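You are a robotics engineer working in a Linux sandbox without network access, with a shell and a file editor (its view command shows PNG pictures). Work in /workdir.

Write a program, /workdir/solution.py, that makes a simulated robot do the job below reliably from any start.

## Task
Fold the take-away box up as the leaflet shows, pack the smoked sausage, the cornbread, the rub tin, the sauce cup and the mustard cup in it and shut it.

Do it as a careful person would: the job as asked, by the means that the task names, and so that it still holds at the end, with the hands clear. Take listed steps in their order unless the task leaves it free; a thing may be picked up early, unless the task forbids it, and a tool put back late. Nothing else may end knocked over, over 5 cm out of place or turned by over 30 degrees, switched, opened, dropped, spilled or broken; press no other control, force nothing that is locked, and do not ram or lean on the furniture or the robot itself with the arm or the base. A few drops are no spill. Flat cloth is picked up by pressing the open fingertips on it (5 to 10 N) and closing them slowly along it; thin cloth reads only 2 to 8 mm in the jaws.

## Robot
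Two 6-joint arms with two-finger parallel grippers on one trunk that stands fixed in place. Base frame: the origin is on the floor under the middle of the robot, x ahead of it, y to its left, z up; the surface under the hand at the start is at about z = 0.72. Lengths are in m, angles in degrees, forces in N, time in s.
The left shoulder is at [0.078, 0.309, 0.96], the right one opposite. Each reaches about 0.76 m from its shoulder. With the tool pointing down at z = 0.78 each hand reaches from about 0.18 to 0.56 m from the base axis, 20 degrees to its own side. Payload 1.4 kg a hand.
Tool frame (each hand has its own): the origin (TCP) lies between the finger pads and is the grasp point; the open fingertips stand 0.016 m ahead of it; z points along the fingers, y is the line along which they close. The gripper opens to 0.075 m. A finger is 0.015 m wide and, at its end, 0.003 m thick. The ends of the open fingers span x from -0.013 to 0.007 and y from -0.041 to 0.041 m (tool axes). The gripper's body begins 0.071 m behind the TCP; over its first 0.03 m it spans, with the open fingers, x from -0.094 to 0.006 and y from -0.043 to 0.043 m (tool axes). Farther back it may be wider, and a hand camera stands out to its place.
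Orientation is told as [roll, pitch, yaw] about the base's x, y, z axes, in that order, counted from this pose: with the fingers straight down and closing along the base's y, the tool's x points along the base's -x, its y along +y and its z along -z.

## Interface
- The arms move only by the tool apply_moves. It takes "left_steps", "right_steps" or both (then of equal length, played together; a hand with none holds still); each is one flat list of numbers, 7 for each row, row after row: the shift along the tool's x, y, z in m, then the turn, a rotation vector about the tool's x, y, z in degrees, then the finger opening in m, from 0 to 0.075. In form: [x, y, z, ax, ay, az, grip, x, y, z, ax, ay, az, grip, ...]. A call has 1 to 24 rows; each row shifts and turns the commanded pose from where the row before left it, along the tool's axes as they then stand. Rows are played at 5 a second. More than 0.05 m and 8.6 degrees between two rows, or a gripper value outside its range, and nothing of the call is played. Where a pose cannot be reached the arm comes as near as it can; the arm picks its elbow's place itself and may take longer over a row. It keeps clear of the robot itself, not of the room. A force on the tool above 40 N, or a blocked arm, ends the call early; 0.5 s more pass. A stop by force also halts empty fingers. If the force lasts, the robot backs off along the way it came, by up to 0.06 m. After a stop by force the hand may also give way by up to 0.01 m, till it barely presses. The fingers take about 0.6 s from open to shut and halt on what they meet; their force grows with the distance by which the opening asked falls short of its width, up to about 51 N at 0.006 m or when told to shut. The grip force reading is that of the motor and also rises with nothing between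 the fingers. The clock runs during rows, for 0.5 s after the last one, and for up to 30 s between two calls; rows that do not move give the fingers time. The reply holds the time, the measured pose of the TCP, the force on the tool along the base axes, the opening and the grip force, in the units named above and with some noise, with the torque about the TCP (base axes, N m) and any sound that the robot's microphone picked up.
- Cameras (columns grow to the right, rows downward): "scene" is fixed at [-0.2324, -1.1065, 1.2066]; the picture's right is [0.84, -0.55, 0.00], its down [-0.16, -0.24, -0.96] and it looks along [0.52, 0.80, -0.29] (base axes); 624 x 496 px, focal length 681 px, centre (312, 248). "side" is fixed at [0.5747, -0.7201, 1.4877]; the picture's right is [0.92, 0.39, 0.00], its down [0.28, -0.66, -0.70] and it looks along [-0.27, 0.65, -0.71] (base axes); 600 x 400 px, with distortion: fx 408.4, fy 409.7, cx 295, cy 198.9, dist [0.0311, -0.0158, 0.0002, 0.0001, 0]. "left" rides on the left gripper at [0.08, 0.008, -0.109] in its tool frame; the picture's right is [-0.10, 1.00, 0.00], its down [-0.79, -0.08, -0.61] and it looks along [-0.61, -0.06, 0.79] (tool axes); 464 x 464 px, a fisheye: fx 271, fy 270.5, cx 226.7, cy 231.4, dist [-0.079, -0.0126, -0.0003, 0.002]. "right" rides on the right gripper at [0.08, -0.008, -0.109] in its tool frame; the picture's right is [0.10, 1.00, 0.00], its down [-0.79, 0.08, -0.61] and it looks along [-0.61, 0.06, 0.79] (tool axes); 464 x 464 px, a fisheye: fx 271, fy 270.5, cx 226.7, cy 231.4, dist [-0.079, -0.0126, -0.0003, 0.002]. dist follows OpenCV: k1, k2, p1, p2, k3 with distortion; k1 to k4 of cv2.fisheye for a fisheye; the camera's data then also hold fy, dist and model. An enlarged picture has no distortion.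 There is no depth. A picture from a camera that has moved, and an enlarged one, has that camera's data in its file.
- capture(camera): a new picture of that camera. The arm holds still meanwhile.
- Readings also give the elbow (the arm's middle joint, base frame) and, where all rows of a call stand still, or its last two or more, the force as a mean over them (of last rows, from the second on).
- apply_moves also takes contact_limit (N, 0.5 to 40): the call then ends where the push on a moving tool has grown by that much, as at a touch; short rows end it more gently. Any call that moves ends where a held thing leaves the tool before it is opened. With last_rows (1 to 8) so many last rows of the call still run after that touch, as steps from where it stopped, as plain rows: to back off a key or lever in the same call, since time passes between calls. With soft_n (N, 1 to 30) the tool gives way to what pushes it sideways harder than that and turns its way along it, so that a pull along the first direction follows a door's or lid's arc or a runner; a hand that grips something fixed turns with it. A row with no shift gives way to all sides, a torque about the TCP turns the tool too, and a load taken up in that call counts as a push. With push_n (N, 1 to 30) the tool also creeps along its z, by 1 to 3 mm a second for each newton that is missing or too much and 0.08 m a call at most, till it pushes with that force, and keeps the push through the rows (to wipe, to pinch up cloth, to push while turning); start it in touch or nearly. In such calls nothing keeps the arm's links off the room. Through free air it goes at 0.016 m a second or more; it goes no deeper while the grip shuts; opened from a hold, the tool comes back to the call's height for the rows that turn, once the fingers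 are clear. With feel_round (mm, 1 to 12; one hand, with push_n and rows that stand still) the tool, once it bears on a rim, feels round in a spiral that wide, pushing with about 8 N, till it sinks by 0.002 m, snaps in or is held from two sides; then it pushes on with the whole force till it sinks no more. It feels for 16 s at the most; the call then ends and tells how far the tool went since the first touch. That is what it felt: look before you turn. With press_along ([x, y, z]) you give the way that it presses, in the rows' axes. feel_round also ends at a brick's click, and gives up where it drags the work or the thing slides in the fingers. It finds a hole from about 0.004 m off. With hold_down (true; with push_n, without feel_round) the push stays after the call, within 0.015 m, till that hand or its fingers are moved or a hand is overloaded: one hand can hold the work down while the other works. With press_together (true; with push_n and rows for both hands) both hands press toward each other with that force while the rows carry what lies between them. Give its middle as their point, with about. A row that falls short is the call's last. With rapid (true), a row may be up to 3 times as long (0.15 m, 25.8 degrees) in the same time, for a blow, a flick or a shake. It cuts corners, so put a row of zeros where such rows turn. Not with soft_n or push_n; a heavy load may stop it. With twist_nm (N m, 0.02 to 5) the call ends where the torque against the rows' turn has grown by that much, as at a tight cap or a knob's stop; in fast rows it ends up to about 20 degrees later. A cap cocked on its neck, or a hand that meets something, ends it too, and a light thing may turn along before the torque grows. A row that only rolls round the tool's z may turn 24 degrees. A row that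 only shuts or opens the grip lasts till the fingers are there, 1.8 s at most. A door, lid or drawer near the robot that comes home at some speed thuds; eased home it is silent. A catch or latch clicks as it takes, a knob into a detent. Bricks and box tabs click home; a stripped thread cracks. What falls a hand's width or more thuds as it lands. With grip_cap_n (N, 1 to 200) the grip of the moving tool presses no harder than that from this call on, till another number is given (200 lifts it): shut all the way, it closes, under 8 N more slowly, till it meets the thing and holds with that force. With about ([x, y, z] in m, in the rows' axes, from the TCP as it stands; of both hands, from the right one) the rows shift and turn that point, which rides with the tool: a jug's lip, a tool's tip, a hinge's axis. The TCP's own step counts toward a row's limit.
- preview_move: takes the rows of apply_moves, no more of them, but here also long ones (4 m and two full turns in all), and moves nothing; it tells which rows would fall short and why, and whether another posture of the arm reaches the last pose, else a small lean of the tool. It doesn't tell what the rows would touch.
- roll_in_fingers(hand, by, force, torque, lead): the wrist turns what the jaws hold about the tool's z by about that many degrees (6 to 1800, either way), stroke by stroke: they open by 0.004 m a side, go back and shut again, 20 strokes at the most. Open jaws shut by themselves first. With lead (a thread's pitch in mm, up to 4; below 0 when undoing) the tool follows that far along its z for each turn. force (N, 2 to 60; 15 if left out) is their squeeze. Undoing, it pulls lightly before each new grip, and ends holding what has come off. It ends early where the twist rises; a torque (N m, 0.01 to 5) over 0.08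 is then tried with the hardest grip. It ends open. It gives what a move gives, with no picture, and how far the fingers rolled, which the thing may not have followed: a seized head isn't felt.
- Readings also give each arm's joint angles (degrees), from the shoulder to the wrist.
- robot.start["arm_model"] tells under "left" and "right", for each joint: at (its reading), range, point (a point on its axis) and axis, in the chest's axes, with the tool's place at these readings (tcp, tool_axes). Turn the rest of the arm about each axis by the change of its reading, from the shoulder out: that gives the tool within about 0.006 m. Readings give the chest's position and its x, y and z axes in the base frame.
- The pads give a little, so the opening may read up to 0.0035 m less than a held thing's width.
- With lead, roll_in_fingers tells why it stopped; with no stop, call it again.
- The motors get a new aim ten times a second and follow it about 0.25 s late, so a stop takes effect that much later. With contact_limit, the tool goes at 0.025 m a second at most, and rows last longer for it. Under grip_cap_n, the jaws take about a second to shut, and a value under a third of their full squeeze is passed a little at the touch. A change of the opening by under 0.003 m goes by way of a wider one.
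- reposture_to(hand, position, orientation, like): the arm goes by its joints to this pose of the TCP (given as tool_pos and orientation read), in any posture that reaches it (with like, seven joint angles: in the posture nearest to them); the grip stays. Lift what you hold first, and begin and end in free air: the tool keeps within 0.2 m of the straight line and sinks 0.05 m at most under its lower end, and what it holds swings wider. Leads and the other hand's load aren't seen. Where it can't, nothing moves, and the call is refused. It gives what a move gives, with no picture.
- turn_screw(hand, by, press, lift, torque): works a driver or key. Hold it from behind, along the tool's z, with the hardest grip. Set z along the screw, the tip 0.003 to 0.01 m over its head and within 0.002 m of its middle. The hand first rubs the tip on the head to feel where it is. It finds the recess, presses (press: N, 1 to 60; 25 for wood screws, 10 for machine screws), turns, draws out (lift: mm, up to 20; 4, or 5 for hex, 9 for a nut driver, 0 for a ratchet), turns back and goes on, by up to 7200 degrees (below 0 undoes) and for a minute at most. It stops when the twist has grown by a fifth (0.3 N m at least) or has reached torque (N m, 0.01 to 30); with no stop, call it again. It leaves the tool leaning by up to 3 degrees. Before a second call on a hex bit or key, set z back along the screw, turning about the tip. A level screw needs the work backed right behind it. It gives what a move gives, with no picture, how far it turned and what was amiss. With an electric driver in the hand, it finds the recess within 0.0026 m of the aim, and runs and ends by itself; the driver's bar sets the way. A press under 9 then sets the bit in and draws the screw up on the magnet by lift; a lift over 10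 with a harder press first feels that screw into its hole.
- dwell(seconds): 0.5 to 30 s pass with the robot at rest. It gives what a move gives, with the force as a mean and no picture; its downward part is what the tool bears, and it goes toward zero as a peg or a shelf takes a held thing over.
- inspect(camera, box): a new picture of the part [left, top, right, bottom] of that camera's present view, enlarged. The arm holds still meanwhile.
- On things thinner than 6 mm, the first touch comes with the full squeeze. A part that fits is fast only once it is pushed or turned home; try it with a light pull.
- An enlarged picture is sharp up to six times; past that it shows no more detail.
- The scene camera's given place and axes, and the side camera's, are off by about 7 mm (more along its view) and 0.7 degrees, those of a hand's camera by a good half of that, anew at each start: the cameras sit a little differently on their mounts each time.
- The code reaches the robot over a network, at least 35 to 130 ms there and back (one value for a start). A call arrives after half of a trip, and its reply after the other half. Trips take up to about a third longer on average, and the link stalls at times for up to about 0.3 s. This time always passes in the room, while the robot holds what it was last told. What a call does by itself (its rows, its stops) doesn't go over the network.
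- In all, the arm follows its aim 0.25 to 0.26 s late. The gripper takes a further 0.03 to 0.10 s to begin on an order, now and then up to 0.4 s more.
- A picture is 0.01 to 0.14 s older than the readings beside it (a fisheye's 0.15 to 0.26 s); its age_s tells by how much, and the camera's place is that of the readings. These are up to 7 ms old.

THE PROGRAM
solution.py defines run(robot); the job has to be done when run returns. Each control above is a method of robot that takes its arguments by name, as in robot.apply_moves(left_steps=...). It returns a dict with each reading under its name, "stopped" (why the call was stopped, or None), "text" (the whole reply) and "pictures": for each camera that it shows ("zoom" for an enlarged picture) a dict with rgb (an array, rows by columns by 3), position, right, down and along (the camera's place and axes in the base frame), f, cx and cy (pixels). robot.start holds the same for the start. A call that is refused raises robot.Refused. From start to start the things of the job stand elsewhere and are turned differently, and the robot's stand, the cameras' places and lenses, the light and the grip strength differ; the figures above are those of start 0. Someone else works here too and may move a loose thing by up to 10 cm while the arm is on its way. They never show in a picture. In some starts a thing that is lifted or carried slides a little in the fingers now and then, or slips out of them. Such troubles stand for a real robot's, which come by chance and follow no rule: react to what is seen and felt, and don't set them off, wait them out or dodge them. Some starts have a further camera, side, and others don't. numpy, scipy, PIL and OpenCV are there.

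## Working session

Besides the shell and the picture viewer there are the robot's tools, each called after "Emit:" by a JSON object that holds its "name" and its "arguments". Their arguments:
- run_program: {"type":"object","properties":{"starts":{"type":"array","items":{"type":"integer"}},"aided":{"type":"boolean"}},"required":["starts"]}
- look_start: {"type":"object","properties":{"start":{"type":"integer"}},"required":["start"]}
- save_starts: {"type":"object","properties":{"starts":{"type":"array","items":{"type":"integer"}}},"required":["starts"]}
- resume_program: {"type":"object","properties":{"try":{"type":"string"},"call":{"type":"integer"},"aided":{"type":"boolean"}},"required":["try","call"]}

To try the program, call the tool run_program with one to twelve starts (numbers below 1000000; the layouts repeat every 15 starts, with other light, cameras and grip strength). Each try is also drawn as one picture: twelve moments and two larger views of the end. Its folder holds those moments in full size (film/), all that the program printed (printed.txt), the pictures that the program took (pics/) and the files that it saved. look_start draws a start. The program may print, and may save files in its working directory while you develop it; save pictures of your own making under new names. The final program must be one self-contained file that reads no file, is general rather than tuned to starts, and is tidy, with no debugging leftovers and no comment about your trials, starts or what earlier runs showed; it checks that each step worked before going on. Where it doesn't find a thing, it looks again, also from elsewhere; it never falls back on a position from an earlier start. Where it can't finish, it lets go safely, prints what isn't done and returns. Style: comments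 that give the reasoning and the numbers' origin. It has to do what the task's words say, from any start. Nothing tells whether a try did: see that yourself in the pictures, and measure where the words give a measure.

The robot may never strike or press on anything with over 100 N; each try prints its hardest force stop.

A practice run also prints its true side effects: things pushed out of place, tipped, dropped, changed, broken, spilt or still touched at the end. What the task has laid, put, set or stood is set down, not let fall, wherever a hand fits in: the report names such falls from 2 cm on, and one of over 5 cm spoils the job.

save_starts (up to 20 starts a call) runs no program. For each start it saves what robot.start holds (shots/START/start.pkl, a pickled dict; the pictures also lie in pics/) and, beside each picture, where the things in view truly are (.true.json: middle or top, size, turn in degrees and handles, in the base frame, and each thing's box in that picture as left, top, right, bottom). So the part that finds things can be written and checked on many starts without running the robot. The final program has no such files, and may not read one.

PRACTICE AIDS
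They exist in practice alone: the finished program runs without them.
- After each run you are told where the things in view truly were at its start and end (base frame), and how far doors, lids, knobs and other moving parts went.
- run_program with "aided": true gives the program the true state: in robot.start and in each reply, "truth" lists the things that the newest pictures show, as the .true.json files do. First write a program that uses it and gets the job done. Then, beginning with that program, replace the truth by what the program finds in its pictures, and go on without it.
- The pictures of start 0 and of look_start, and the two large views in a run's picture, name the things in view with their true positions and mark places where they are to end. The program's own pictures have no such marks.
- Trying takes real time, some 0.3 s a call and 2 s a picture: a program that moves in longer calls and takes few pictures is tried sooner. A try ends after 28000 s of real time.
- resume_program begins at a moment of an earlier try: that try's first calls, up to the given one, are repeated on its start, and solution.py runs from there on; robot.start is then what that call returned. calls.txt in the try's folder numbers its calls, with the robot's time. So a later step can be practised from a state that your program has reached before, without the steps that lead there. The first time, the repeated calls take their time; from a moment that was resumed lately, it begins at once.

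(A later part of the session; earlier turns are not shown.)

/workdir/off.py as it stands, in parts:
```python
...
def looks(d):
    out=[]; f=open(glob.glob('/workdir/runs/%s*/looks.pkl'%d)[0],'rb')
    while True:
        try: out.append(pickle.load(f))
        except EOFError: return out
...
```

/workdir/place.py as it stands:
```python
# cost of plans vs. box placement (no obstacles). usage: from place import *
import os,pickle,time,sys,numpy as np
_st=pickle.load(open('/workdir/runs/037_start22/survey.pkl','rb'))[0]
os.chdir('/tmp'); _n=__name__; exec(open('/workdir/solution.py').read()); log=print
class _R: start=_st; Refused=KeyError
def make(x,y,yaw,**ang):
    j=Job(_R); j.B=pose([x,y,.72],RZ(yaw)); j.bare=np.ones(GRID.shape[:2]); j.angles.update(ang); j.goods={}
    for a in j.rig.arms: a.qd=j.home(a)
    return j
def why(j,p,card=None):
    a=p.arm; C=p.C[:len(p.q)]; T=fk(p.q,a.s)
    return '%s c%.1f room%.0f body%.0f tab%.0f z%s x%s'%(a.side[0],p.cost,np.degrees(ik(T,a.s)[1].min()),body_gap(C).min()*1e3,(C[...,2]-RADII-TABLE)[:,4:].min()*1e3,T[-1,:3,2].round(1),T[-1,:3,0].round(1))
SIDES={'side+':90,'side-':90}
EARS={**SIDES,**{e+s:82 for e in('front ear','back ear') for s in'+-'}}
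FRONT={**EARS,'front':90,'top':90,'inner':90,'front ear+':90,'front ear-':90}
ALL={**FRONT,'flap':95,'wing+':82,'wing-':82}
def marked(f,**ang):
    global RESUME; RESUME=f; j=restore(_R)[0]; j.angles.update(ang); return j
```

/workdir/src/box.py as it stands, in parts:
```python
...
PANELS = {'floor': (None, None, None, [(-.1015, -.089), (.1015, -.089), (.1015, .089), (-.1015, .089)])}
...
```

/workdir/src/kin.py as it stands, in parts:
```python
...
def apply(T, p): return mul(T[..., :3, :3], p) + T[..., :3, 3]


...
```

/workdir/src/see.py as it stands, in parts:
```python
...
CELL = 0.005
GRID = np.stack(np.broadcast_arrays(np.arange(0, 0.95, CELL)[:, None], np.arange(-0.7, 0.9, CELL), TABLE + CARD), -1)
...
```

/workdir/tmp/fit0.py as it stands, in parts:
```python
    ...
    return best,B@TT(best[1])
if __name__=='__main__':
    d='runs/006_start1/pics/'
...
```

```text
truly, at the start (base frame, m): take-away box middle [0.44, 0.123, 0.721], turned 175.0 degrees; smoked sausage middle [0.539, 0.421, 0.739], turned -49.0 degrees; take-away box inside top [0.44, 0.122, 0.723], turned 175.0 degrees; cornbread middle [0.46, 0.512, 0.741], turned -139.0 degrees; rub tin middle [0.431, -0.297, 0.739], turned 87.0 degrees; sauce cup middle [0.601, -0.305, 0.742], turned 87.0 degrees; mustard cup middle [0.516, -0.301, 0.742], turned 87.0 degrees; take-away box lid middle [0.42, -0.102, 0.721], turned to 0.0 degrees (shut 90.0, open 0.0); take-away box right lid wing middle [0.302, -0.095, 0.721], turned to 0.0 degrees (shut 90.0, open 0.0); take-away box lid flap middle [0.41, -0.207, 0.721], turned to 0.0 degrees (shut 90.0, open 0.0); take-away box back wall middle [0.429, 0.008, 0.721], turned to -0.0 degrees (shut 90.0, open 0.0); take-away box right back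 ear middle [0.302, 0.02, 0.721], turned to 0.0 degrees (shut 90.0, open 0.0); take-away box left lid wing middle [0.536, -0.116, 0.721], turned to 0.0 degrees (shut 90.0, open 0.0); sauce board middle [0.516, -0.301, 0.724], turned 87.0 degrees; take-away box right side middle [0.312, 0.135, 0.721], turned to -0.0 degrees (shut 90.0, open 0.0); take-away box right front ear middle [0.323, 0.25, 0.721], turned to -0.0 degrees (shut 90.0, open 0.0)
truly, at the end (base frame, m): take-away box middle [0.44, 0.123, 0.721], turned 175.0 degrees; smoked sausage middle [0.539, 0.421, 0.739], turned -49.0 degrees; take-away box inside top [0.44, 0.122, 0.723], turned 175.0 degrees; cornbread middle [0.46, 0.512, 0.741], turned -139.0 degrees; rub tin middle [0.431, -0.297, 0.739], turned 87.0 degrees; sauce cup middle [0.601, -0.305, 0.742], turned 87.0 degrees; mustard cup middle [0.516, -0.301, 0.742], turned 87.0 degrees; take-away box right lid wing middle [0.302, -0.095, 0.721], turned to 0.0 degrees (shut 90.0, open 0.0); take-away box right back ear middle [0.302, 0.02, 0.721], turned to 0.0 degrees (shut 90.0, open 0.0); take-away box right side middle [0.312, 0.135, 0.721], turned to -0.0 degrees (shut 90.0, open 0.0); take-away box lid middle [0.42, -0.102, 0.721], turned to 0.0 degrees (shut 90.0, open 0.0); take-away box back wall middle [0.429, 0.008, 0.721], turned to -0.0 degrees (shut 90.0, open 0.0); take-away box lid flap middle [0.41, -0.207, 0.721], turned to 0.0 degrees (shut 90.0, open 0.0); smoker lid middle [0.161, 0.899, 0.872], turned to -0.0 degrees (shut 0.0, open 102.0); serving board middle [0.509, 0.455, 0.725], turned -139.0 degrees; take-away box right front ear middle [0.323, 0.25, 0.721], turned to -0.0 degrees (shut 90.0, open 0.0)
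truly, parts that move: take-away box lid turns from 90 (shut) to 0 (open) degrees: 0 at the start, 0 to 0 on the way, 0 at the end; take-away box right lid wing turns from 90 (shut) to 0 (open) degrees: 0 at the start, 0 to 0 on the way, 0 at the end; take-away box lid flap turns from 90 (shut) to 0 (open) degrees: 0 at the start, 0 to 0 on the way, 0 at the end; take-away box back wall turns from 90 (shut) to 0 (open) degrees: -0 at the start, -0 to -0 on the way, -0 at the end; take-away box right back ear turns from 90 (shut) to 0 (open) degrees: 0 at the start, 0 to 0 on the way, 0 at the end; take-away box left lid wing turns from 90 (shut) to 0 (open) degrees: 0 at the start, 0 to 0 on the way, 0 at the end; take-away box right side turns from 90 (shut) to 0 (open) degrees: -0 at the start, -0 to -0 on the way, -0 at the end; take-away box right front ear turns from 90 (shut) to 0 (open) degrees: -0 at the start, -0 to -0 on the way, -0 at the end

start 10: the program ran to its end; ended at 11 s after 10 calls; force stops 0; side effects: none; picture: runs/049_start10/film.png
truly, at the start (base frame, m): take-away box middle [0.432, -0.004, 0.721], turned 148.0 degrees; smoked sausage middle [0.33, 0.303, 0.739], turned -172.0 degrees; take-away box inside top [0.431, -0.005, 0.723], turned 148.0 degrees; cornbread middle [0.449, 0.319, 0.741], turned 98.0 degrees; rub tin middle [0.548, -0.436, 0.739], turned -99.0 degrees; sauce cup middle [0.381, -0.409, 0.742], turned -99.0 degrees; mustard cup middle [0.465, -0.423, 0.742], turned -99.0 degrees; take-away box left lid wing middle [0.411, -0.261, 0.721], turned to 0.0 degrees (shut 90.0, open 0.0); sauce board middle [0.465, -0.423, 0.724], turned -99.0 degrees; take-away box lid flap middle [0.256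, -0.286, 0.721], turned to 0.0 degrees (shut 90.0, open 0.0); take-away box lid middle [0.312, -0.196, 0.721], turned to -0.0 degrees (shut 90.0, open 0.0); serving board middle [0.375, 0.309, 0.725], turned 98.0 degrees; take-away box left back ear middle [0.48, -0.169, 0.721], turned to 0.0 degrees (shut 90.0, open 0.0); take-away box back wall middle [0.371, -0.102, 0.721], turned to -0.0 degrees (shut 90.0, open 0.0); take-away box right lid wing middle [0.211, -0.137, 0.721], turned to 0.0 degrees (shut 90.0, open 0.0); take-away box left side middle [0.541, -0.072, 0.721], turned to 0.0 degrees (shut 90.0, open 0.0)
truly, at the end (base frame, m): take-away box middle [0.432, -0.004, 0.721], turned 148.0 degrees; smoked sausage middle [0.33, 0.303, 0.739], turned -172.0 degrees; take-away box inside top [0.431, -0.005, 0.723], turned 148.0 degrees; cornbread middle [0.449, 0.319, 0.741], turned 98.0 degrees; rub tin middle [0.548, -0.436, 0.739], turned -99.0 degrees; sauce cup middle [0.381, -0.409, 0.742], turned -99.0 degrees; mustard cup middle [0.465, -0.423, 0.742], turned -99.0 degrees; take-away box right side middle [0.323, 0.064, 0.721], turned to 0.0 degrees (shut 90.0, open 0.0); take-away box right front ear middle [0.384, 0.161, 0.721], turned to -0.0 degrees (shut 90.0, open 0.0); sauce board middle [0.465, -0.423, 0.724], turned -99.0 degrees; take-away box right back ear middle [0.262, -0.034, 0.721], turned to 0.0 degrees (shut 90.0, open 0.0); take-away box lid flap middle [0.256, -0.286, 0.721], turned to 0.0 degrees (shut 90.0, open 0.0); take-away box front wall middle [0.493, 0.094, 0.721], turned to -0.0 degrees (shut 90.0, open 0.0); take-away box left lid wing middle [0.411, -0.261, 0.721], turned to 0.0 degrees (shut 90.0, open 0.0);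 serving board middle [0.375, 0.309, 0.725], turned 98.0 degrees; take-away box wall top middle [0.509, 0.12, 0.721], turned to -0.0 degrees (shut 90.0, open 0.0)
truly, parts that move: take-away box left lid wing turns from 90 (shut) to 0 (open) degrees: 0 at the start, 0 to 0 on the way, 0 at the end; take-away box lid flap turns from 90 (shut) to 0 (open) degrees: 0 at the start, 0 to 0 on the way, 0 at the end; take-away box lid turns from 90 (shut) to 0 (open) degrees: -0 at the start, -0 to -0 on the way, -0 at the end; take-away box left back ear turns from 90 (shut) to 0 (open) degrees: 0 at the start, 0 to 0 on the way, 0 at the end; take-away box back wall turns from 90 (shut) to 0 (open) degrees: -0 at the start, -0 to -0 on the way, -0 at the end; take-away box right lid wing turns from 90 (shut) to 0 (open) degrees: 0 at the start, 0 to 0 on the way, 0 at the end; take-away box left side turns from 90 (shut) to 0 (open) degrees: 0 at the start, 0 to 0 on the way, 0 at the end; take-away box right front ear turns from 90 (shut) to 0 (open) degrees: -0 at the start, -0 to -0 on the way, -0 at the end

start 11: the program ran to its end; ended at 10 s after 10 calls; force stops 0; side effects: none; picture: runs/049_start11/film.png
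truly, at the start (base frame, m): take-away box middle [0.555, 0.173, 0.721], turned 150.0 degrees; smoked sausage middle [0.487, 0.52, 0.739], turned 171.0 degrees; take-away box inside top [0.554, 0.171, 0.723], turned 150.0 degrees; cornbread middle [0.605, 0.501, 0.741], turned 81.0 degrees; rub tin middle [0.582, -0.281, 0.739], turned -94.0 degrees; sauce cup middle [0.413, -0.268, 0.742], turned -94.0 degrees; mustard cup middle [0.498, -0.275, 0.742], turned -94.0 degrees; sauce board middle [0.498, -0.275, 0.724], turned -94.0 degrees; serving board middle [0.531, 0.513, 0.725], turned 81.0 degrees; take-away box right front ear middle [0.503, 0.337, 0.721], turned to -0.0 degrees (shut 90.0, open 0.0); take-away box lid flap middle [0.386, -0.114, 0.721], turned to 0.0 degrees (shut 90.0, open 0.0); take-away box right side middle [0.444, 0.238, 0.721], turned to 0.0 degrees (shut 90.0, open 0.0)
truly, at the end (base frame, m): take-away box middle [0.555, 0.173, 0.721], turned 150.0 degrees; smoked sausage middle [0.487, 0.52, 0.739], turned 171.0 degrees; take-away box inside top [0.554, 0.171, 0.723], turned 150.0 degrees; cornbread middle [0.605, 0.501, 0.741], turned 81.0 degrees; rub tin middle [0.582, -0.281, 0.739], turned -94.0 degrees; sauce cup middle [0.413, -0.268, 0.742], turned -94.0 degrees; mustard cup middle [0.498, -0.275, 0.742], turned -94.0 degrees; take-away box right lid wing middle [0.337, 0.034, 0.721], turned to 0.0 degrees (shut 90.0, open 0.0); take-away box right back ear middle [0.386, 0.138, 0.721], turned to 0.0 degrees (shut 90.0, open 0.0); take-away box right side middle [0.444, 0.238, 0.721], turned to 0.0 degrees (shut 90.0, open 0.0); take-away box lid middle [0.44, -0.022, 0.721], turned to -0.0 degrees (shut 90.0,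 open 0.0); take-away box back wall middle [0.496, 0.073, 0.721], turned to -0.0 degrees (shut 90.0, open 0.0); take-away box lid flap middle [0.386, -0.114, 0.721], turned to 0.0 degrees (shut 90.0, open 0.0); sauce board middle [0.498, -0.275, 0.724], turned -94.0 degrees; take-away box right front ear middle [0.503, 0.337, 0.721], turned to -0.0 degrees (shut 90.0, open 0.0)
truly, parts that move: take-away box right front ear turns from 90 (shut) to 0 (open) degrees: -0 at the start, -0 to -0 on the way, -0 at the end; take-away box lid flap turns from 90 (shut) to 0 (open) degrees: 0 at the start, 0 to 0 on the way, 0 at the end; take-away box right side turns from 90 (shut) to 0 (open) degrees: 0 at the start, 0 to 0 on the way, 0 at the end; take-away box right back ear turns from 90 (shut) to 0 (open) degrees: 0 at the start, 0 to 0 on the way, 0 at the end; take-away box right lid wing turns from 90 (shut) to 0 (open) degrees: 0 at the start, 0 to 0 on the way, 0 at the end; take-away box lid turns from 90 (shut) to 0 (open) degrees: -0 at the start, -0 to -0 on the way, -0 at the end; take-away box left lid wing turns from 90 (shut) to 0 (open) degrees: 0 at the start, 0 to 0 on the way, 0 at the end; take-away box back wall turns from 90 (shut) to 0 (open) degrees: -0 at the start, -0 to -0 on the way, -0 at the end

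start 12: the program ran to its end; ended at 11 s after 10 calls; force stops 0; side effects: none; picture: runs/049_start12/film.png
truly, at the start (base frame, m): take-away box middle [0.431, 0.049, 0.721], turned -153.0 degrees; smoked sausage middle [0.462, 0.508, 0.739], turned 92.0 degrees; take-away box inside top [0.432, 0.047, 0.723], turned -153.0 degrees; cornbread middle [0.466, 0.388, 0.741], turned 2.0 degrees; rub tin middle [0.483, -0.391, 0.739], turned -94.0 degrees; sauce cup middle [0.313, -0.38, 0.742], turned -94.0 degrees; mustard cup middle [0.398, -0.385, 0.742], turned -94.0 degrees; take-away box right back ear middle [0.368, -0.111, 0.721], turned to 0.0 degrees (shut 90.0, open 0.0); take-away box right lid wing middle [0.429, -0.209, 0.721], turned to 0.0 degrees (shut 90.0, open 0.0); take-away box right front ear middle [0.265, 0.094, 0.721], turned to -0.0 degrees (shut 90.0, open 0.0); take-away box wall top middle [0.365, 0.179, 0.721], turned to -0.0 degrees (shut 90.0, open 0.0); take-away box inner wall middle [0.352, 0.205, 0.721], turned to -0.0 degrees (shut 90.0, open 0.0); take-away box front wall middle [0.379, 0.152, 0.721], turned to -0.0 degrees (shut 90.0, open 0.0); take-away box right side middle [0.316, -0.009, 0.721], turned to 0.0 degrees (shut 90.0, open 0.0); take-away box back wall middle [0.483, -0.054, 0.721], turned to -0.0 degrees (shut 90.0, open 0.0); take-away box lid middle [0.533, -0.153, 0.721], turned to 0.0 degrees (shut 90.0, open 0.0)
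truly, at the end (base frame, m): take-away box middle [0.431, 0.049, 0.721], turned -153.0 degrees; smoked sausage middle [0.462, 0.508, 0.739], turned 92.0 degrees; take-away box inside top [0.432, 0.047, 0.723], turned -153.0 degrees; cornbread middle [0.466, 0.388, 0.741], turned 2.0 degrees; rub tin middle [0.483, -0.391, 0.739], turned -94.0 degrees; sauce cup middle [0.313, -0.38, 0.742], turned -94.0 degrees; mustard cup middle [0.398, -0.385, 0.742], turned -94.0 degrees; take-away box right front ear middle [0.265, 0.094, 0.721], turned to -0.0 degrees (shut 90.0, open 0.0); take-away box front wall middle [0.379, 0.152, 0.721], turned to -0.0 degrees (shut 90.0, open 0.0); take-away box wall top middle [0.365, 0.179, 0.721], turned to -0.0 degrees (shut 90.0, open 0.0); sauce board middle [0.398, -0.385, 0.724], turned -94.0 degrees; take-away box inner wall middle [0.352, 0.205, 0.721], turned to -0.0 degrees (shut 90.0, open 0.0); take-away box right side middle [0.316, -0.009, 0.721], turned to 0.0 degrees (shut 90.0, open 0.0); take-away box left front ear middle [0.493, 0.209, 0.721], turned to -0.0 degrees (shut 90.0, open 0.0); take-away box right back ear middle [0.368, -0.111, 0.721], turned to 0.0 degrees (shut 90.0, open 0.0); take-away box left side middle [0.545, 0.107, 0.721], turned to 0.0 degrees (shut 90.0, open 0.0)
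truly, parts that move: take-away box right back ear turns from 90 (shut) to 0 (open) degrees: 0 at the start, 0 to 0 on the way, 0 at the end; take-away box right lid wing turns from 90 (shut) to 0 (open) degrees: 0 at the start, 0 to 0 on the way, 0 at the end; take-away box right front ear turns from 90 (shut) to 0 (open) degrees: -0 at the start, -0 to -0 on the way, -0 at the end; take-away box wall top turns from 90 (shut) to 0 (open) degrees: -0 at the start, -0 to -0 on the way, -0 at the end; take-away box inner wall turns from 90 (shut) to 0 (open) degrees: -0 at the start, -0 to -0 on the way, -0 at the end; take-away box front wall turns from 90 (shut) to 0 (open) degrees: -0 at the start, -0 to -0 on the way, -0 at the end; take-away box right side turns from 90 (shut) to 0 (open) degrees: 0 at the start, 0 to 0 on the way, 0 at the end; take-away box back wall turns from 90 (shut) to 0 (open) degrees: -0 at the start, -0 to -0 on the way, -0 at the end

start 13: the program ran to its end; ended at 11 s after 10 calls; force stops 0; side effects: none; picture: runs/049_start13/film.png
truly, at the start (base frame, m): take-away box middle [0.378, 0.385, 0.721], turned -145.0 degrees; smoked sausage middle [0.148, 0.612, 0.739], turned -142.0 degrees; take-away box inside top [0.379, 0.384, 0.723], turned -145.0 degrees; cornbread middle [0.242, 0.687, 0.741], turned 128.0 degrees; rub tin middle [0.752, 0.166, 0.739], turned -40.0 degrees; sauce cup middle [0.642, 0.037, 0.742], turned -40.0 degrees; mustard cup middle [0.697, 0.102, 0.742], turned -40.0 degrees; serving board middle [0.183, 0.64, 0.725], turned 128.0 degrees; take-away box right lid wing middle [0.416, 0.13, 0.721], turned to 0.0 degrees (shut 90.0, open 0.0); take-away box right back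 ear middle [0.341, 0.217, 0.721], turned to 0.0 degrees (shut 90.0, open 0.0); take-away box inner wall middle [0.277, 0.528, 0.721], turned to -0.0 degrees (shut 90.0, open 0.0); take-away box wall top middle [0.294, 0.504, 0.721], turned to -0.0 degrees (shut 90.0, open 0.0); take-away box right front ear middle [0.207, 0.405, 0.721], turned to -0.0 degrees (shut 90.0, open 0.0); take-away box front wall middle [0.311, 0.48, 0.721], turned to -0.0 degrees (shut 90.0, open 0.0); take-away box right side middle [0.274, 0.311, 0.721], turned to 0.0 degrees (shut 90.0, open 0.0); take-away box lid middle [0.509, 0.201, 0.721], turned to 0.0 degrees (shut 90.0, open 0.0)
truly, at the end (base frame, m): take-away box middle [0.378, 0.385, 0.721], turned -145.0 degrees; smoked sausage middle [0.148, 0.612, 0.739], turned -142.0 degrees; take-away box inside top [0.379, 0.384, 0.723], turned -145.0 degrees; cornbread middle [0.242, 0.687, 0.741], turned 128.0 degrees; rub tin middle [0.752, 0.166, 0.739], turned -40.0 degrees; sauce cup middle [0.642, 0.037, 0.742], turned -40.0 degrees; mustard cup middle [0.697, 0.102, 0.742], turned -40.0 degrees; take-away box right back ear middle [0.341, 0.217, 0.721], turned to 0.0 degrees (shut 90.0, open 0.0); take-away box right lid wing middle [0.416, 0.13, 0.721], turned to 0.0 degrees (shut 90.0, open 0.0); take-away box right side middle [0.274, 0.311, 0.721], turned to 0.0 degrees (shut 90.0, open 0.0); take-away box lid middle [0.509, 0.201, 0.721], turned to 0.0 degrees (shut 90.0, open 0.0); take-away box back wall middle [0.445, 0.291, 0.721], turned to -0.0 degrees (shut 90.0, open 0.0); take-away box lid flap middle [0.571, 0.115, 0.721], turned to 0.0 degrees (shut 90.0, open 0.0)
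truly, parts that move: take-away box right lid wing turns from 90 (shut) to 0 (open) degrees: 0 at the start, 0 to 0 on the way, 0 at the end; take-away box right back ear turns from 90 (shut) to 0 (open) degrees: 0 at the start, 0 to 0 on the way, 0 at the end; take-away box inner wall turns from 90 (shut) to 0 (open) degrees: -0 at the start, -0 to -0 on the way, -0 at the end; take-away box wall top turns from 90 (shut) to 0 (open) degrees: -0 at the start, -0 to -0 on the way, -0 at the end; take-away box right front ear turns from 90 (shut) to 0 (open) degrees: -0 at the start, -0 to -0 on the way, -0 at the end; take-away box front wall turns from 90 (shut) to 0 (open) degrees: -0 at the start, -0 to -0 on the way, -0 at the end; take-away box right side turns from 90 (shut) to 0 (open) degrees: 0 at the start, 0 to 0 on the way, 0 at the end; take-away box lid turns from 90 (shut) to 0 (open) degrees: 0 at the start, 0 to 0 on the way, 0 at the end

start 14: the program ran to its end; ended at 10 s after 10 calls; force stops 0; side effects: none; picture: runs/049_start14/film.png
truly, at the start (base frame, m): take-away box middle [0.46, 0.074, 0.721], turned -159.0 degrees; smoked sausage middle [0.513, 0.479, 0.739], turned 28.0 degrees; take-away box inside top [0.461, 0.073, 0.723], turned -159.0 degrees; cornbread middle [0.407, 0.422, 0.741], turned -62.0 degrees; rub tin middle [0.54, -0.356, 0.739], turned -88.0 degrees; sauce cup middle [0.371, -0.36, 0.742], turned -88.0 degrees; mustard cup middle [0.456, -0.358, 0.742], turned -88.0 degrees; take-away box right lid wing middle [0.433, -0.182, 0.721], turned to 0.0 degrees (shut 90.0, open 0.0); take-away box right back ear middle [0.382, -0.079, 0.721], turned to 0.0 degrees (shut 90.0, open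 0.0); take-away box lid middle [0.541, -0.137, 0.721], turned to 0.0 degrees (shut 90.0, open 0.0); take-away box back wall middle [0.502, -0.034, 0.721], turned to -0.0 degrees (shut 90.0, open 0.0); take-away box right side middle [0.341, 0.029, 0.721], turned to 0.0 degrees (shut 90.0, open 0.0); sauce board middle [0.456, -0.358, 0.724], turned -88.0 degrees; take-away box lid flap middle [0.579, -0.236, 0.721], turned to 0.0 degrees (shut 90.0, open 0.0); serving board middle [0.473, 0.457, 0.725], turned -62.0 degrees; take-away box left lid wing middle [0.652, -0.098, 0.721], turned to 0.0 degrees (shut 90.0, open 0.0)
truly, at the end (base frame, m): take-away box middle [0.46, 0.074, 0.721], turned -159.0 degrees; smoked sausage middle [0.513, 0.479, 0.739], turned 28.0 degrees; take-away box inside top [0.461, 0.073, 0.723], turned -159.0 degrees; cornbread middle [0.407, 0.422, 0.741], turned -62.0 degrees; rub tin middle [0.54, -0.356, 0.739], turned -88.0 degrees; sauce cup middle [0.371, -0.36, 0.742], turned -88.0 degrees; mustard cup middle [0.456, -0.358, 0.742], turned -88.0 degrees; take-away box right front ear middle [0.3, 0.136, 0.721], turned to -0.0 degrees (shut 90.0, open 0.0); take-away box right side middle [0.341, 0.029, 0.721], turned to 0.0 degrees (shut 90.0, open 0.0); take-away box front wall middle [0.419, 0.183, 0.721], turned to -0.0 degrees (shut 90.0, open 0.0); take-away box wall top middle [0.408, 0.211, 0.721], turned to -0.0 degrees (shut 90.0, open 0.0); sauce board middle [0.456, -0.358, 0.724], turned -88.0 degrees; take-away box inner wall middle [0.398, 0.238, 0.721], turned to -0.0 degrees (shut 90.0, open 0.0); take-away box right back ear middle [0.382, -0.079, 0.721], turned to 0.0 degrees (shut 90.0, open 0.0); take-away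 box back wall middle [0.502, -0.034, 0.721], turned to -0.0 degrees (shut 90.0, open 0.0); take-away box left front ear middle [0.539, 0.228, 0.721], turned to -0.0 degrees (shut 90.0, open 0.0)
truly, parts that move: take-away box right lid wing turns from 90 (shut) to 0 (open) degrees: 0 at the start, 0 to 0 on the way, 0 at the end; take-away box right back ear turns from 90 (shut) to 0 (open) degrees: 0 at the start, 0 to 0 on the way, 0 at the end; take-away box lid turns from 90 (shut) to 0 (open) degrees: 0 at the start, 0 to 0 on the way, 0 at the end; take-away box back wall turns from 90 (shut) to 0 (open) degrees: -0 at the start, -0 to -0 on the way, -0 at the end; take-away box right side turns from 90 (shut) to 0 (open) degrees: 0 at the start, 0 to 0 on the way, 0 at the end; take-away box lid flap turns from 90 (shut) to 0 (open) degrees: 0 at the start, 0 to 0 on the way, 0 at the end; take-away box left lid wing turns from 90 (shut) to 0 (open) degrees: 0 at the start, 0 to 0 on the way, 0 at the end; take-away box inner wall turns from 90 (shut) to 0 (open) degrees: -0 at the start, -0 to -0 on the way, -0 at the end
```

```bash
cd /workdir
cat > tmp/maps.py <<'E'
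import sys; sys.path.insert(0,'/workdir')
from place import *
import cv2,glob
def draw(j,Bs=(),scale=2):
    im=np.repeat(np.uint8(np.where(j.bare>0,200,110))[...,None],3,2); im=cv2.resize(im,None,fx=scale,fy=scale,interpolation=cv2.INTER_NEAREST)
    px=lambda p:np.int32(np.round((p[...,:2]-GRID[0,0,:2])/CELL*scale))[...,::-1].copy()
    for T,h in j.fixed:
        c=apply(T,np.array([[-1,-1,-1],[1,-1,-1],[1,1,-1],[-1,1,-1]])*h); cv2.polylines(im,[px(c)],True,(255,0,0))
    for B,col in zip([j.B,*Bs],[(0,0,255),(0,140,0),(0,140,200),(200,0,200),(0,0,0),(200,200,0)]*3):
        for n in PANELS: cv2.polylines(im,[px(apply(B,np.c_[PANELS[n][3],np.zeros(len(PANELS[n][3]))]))],True,col)
    return np.ascontiguousarray(im[::-1,::-1])
if __name__=='__main__' or _n=='__main__':
  ims=[]
  for s in (0,2,3,4,5,8,9,10,11,12,13,14):
    j=marked('/workdir/runs/049_start%d/mark_s0.pkl'%s); im=draw(j); cv2.putText(im,str(s),(5,30),0,1,(255,255,255),2); ims.append(im)
    print(s,j.B[:2,3].round(3),len(j.fixed))
  cv2.imwrite('/workdir/tmp/a.png',np.vstack([np.hstack(ims[i:i+3]) for i in range(0,12,3)]))
E
python3 tmp/maps.py
```

```text
0 [0.469 0.016] 3
2 [ 0.477 -0.028] 3
3 [ 0.499 -0.135] 3
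4 [0.342 0.026] 3
5 [ 0.441 -0.011] 3
8 [0.489 0.036] 3
9 [0.447 0.126] 3
10 [ 0.419 -0.003] 3
11 [0.547 0.181] 3
12 [0.428 0.057] 3
13 [0.389 0.384] 3
14 [0.457 0.074] 3
```

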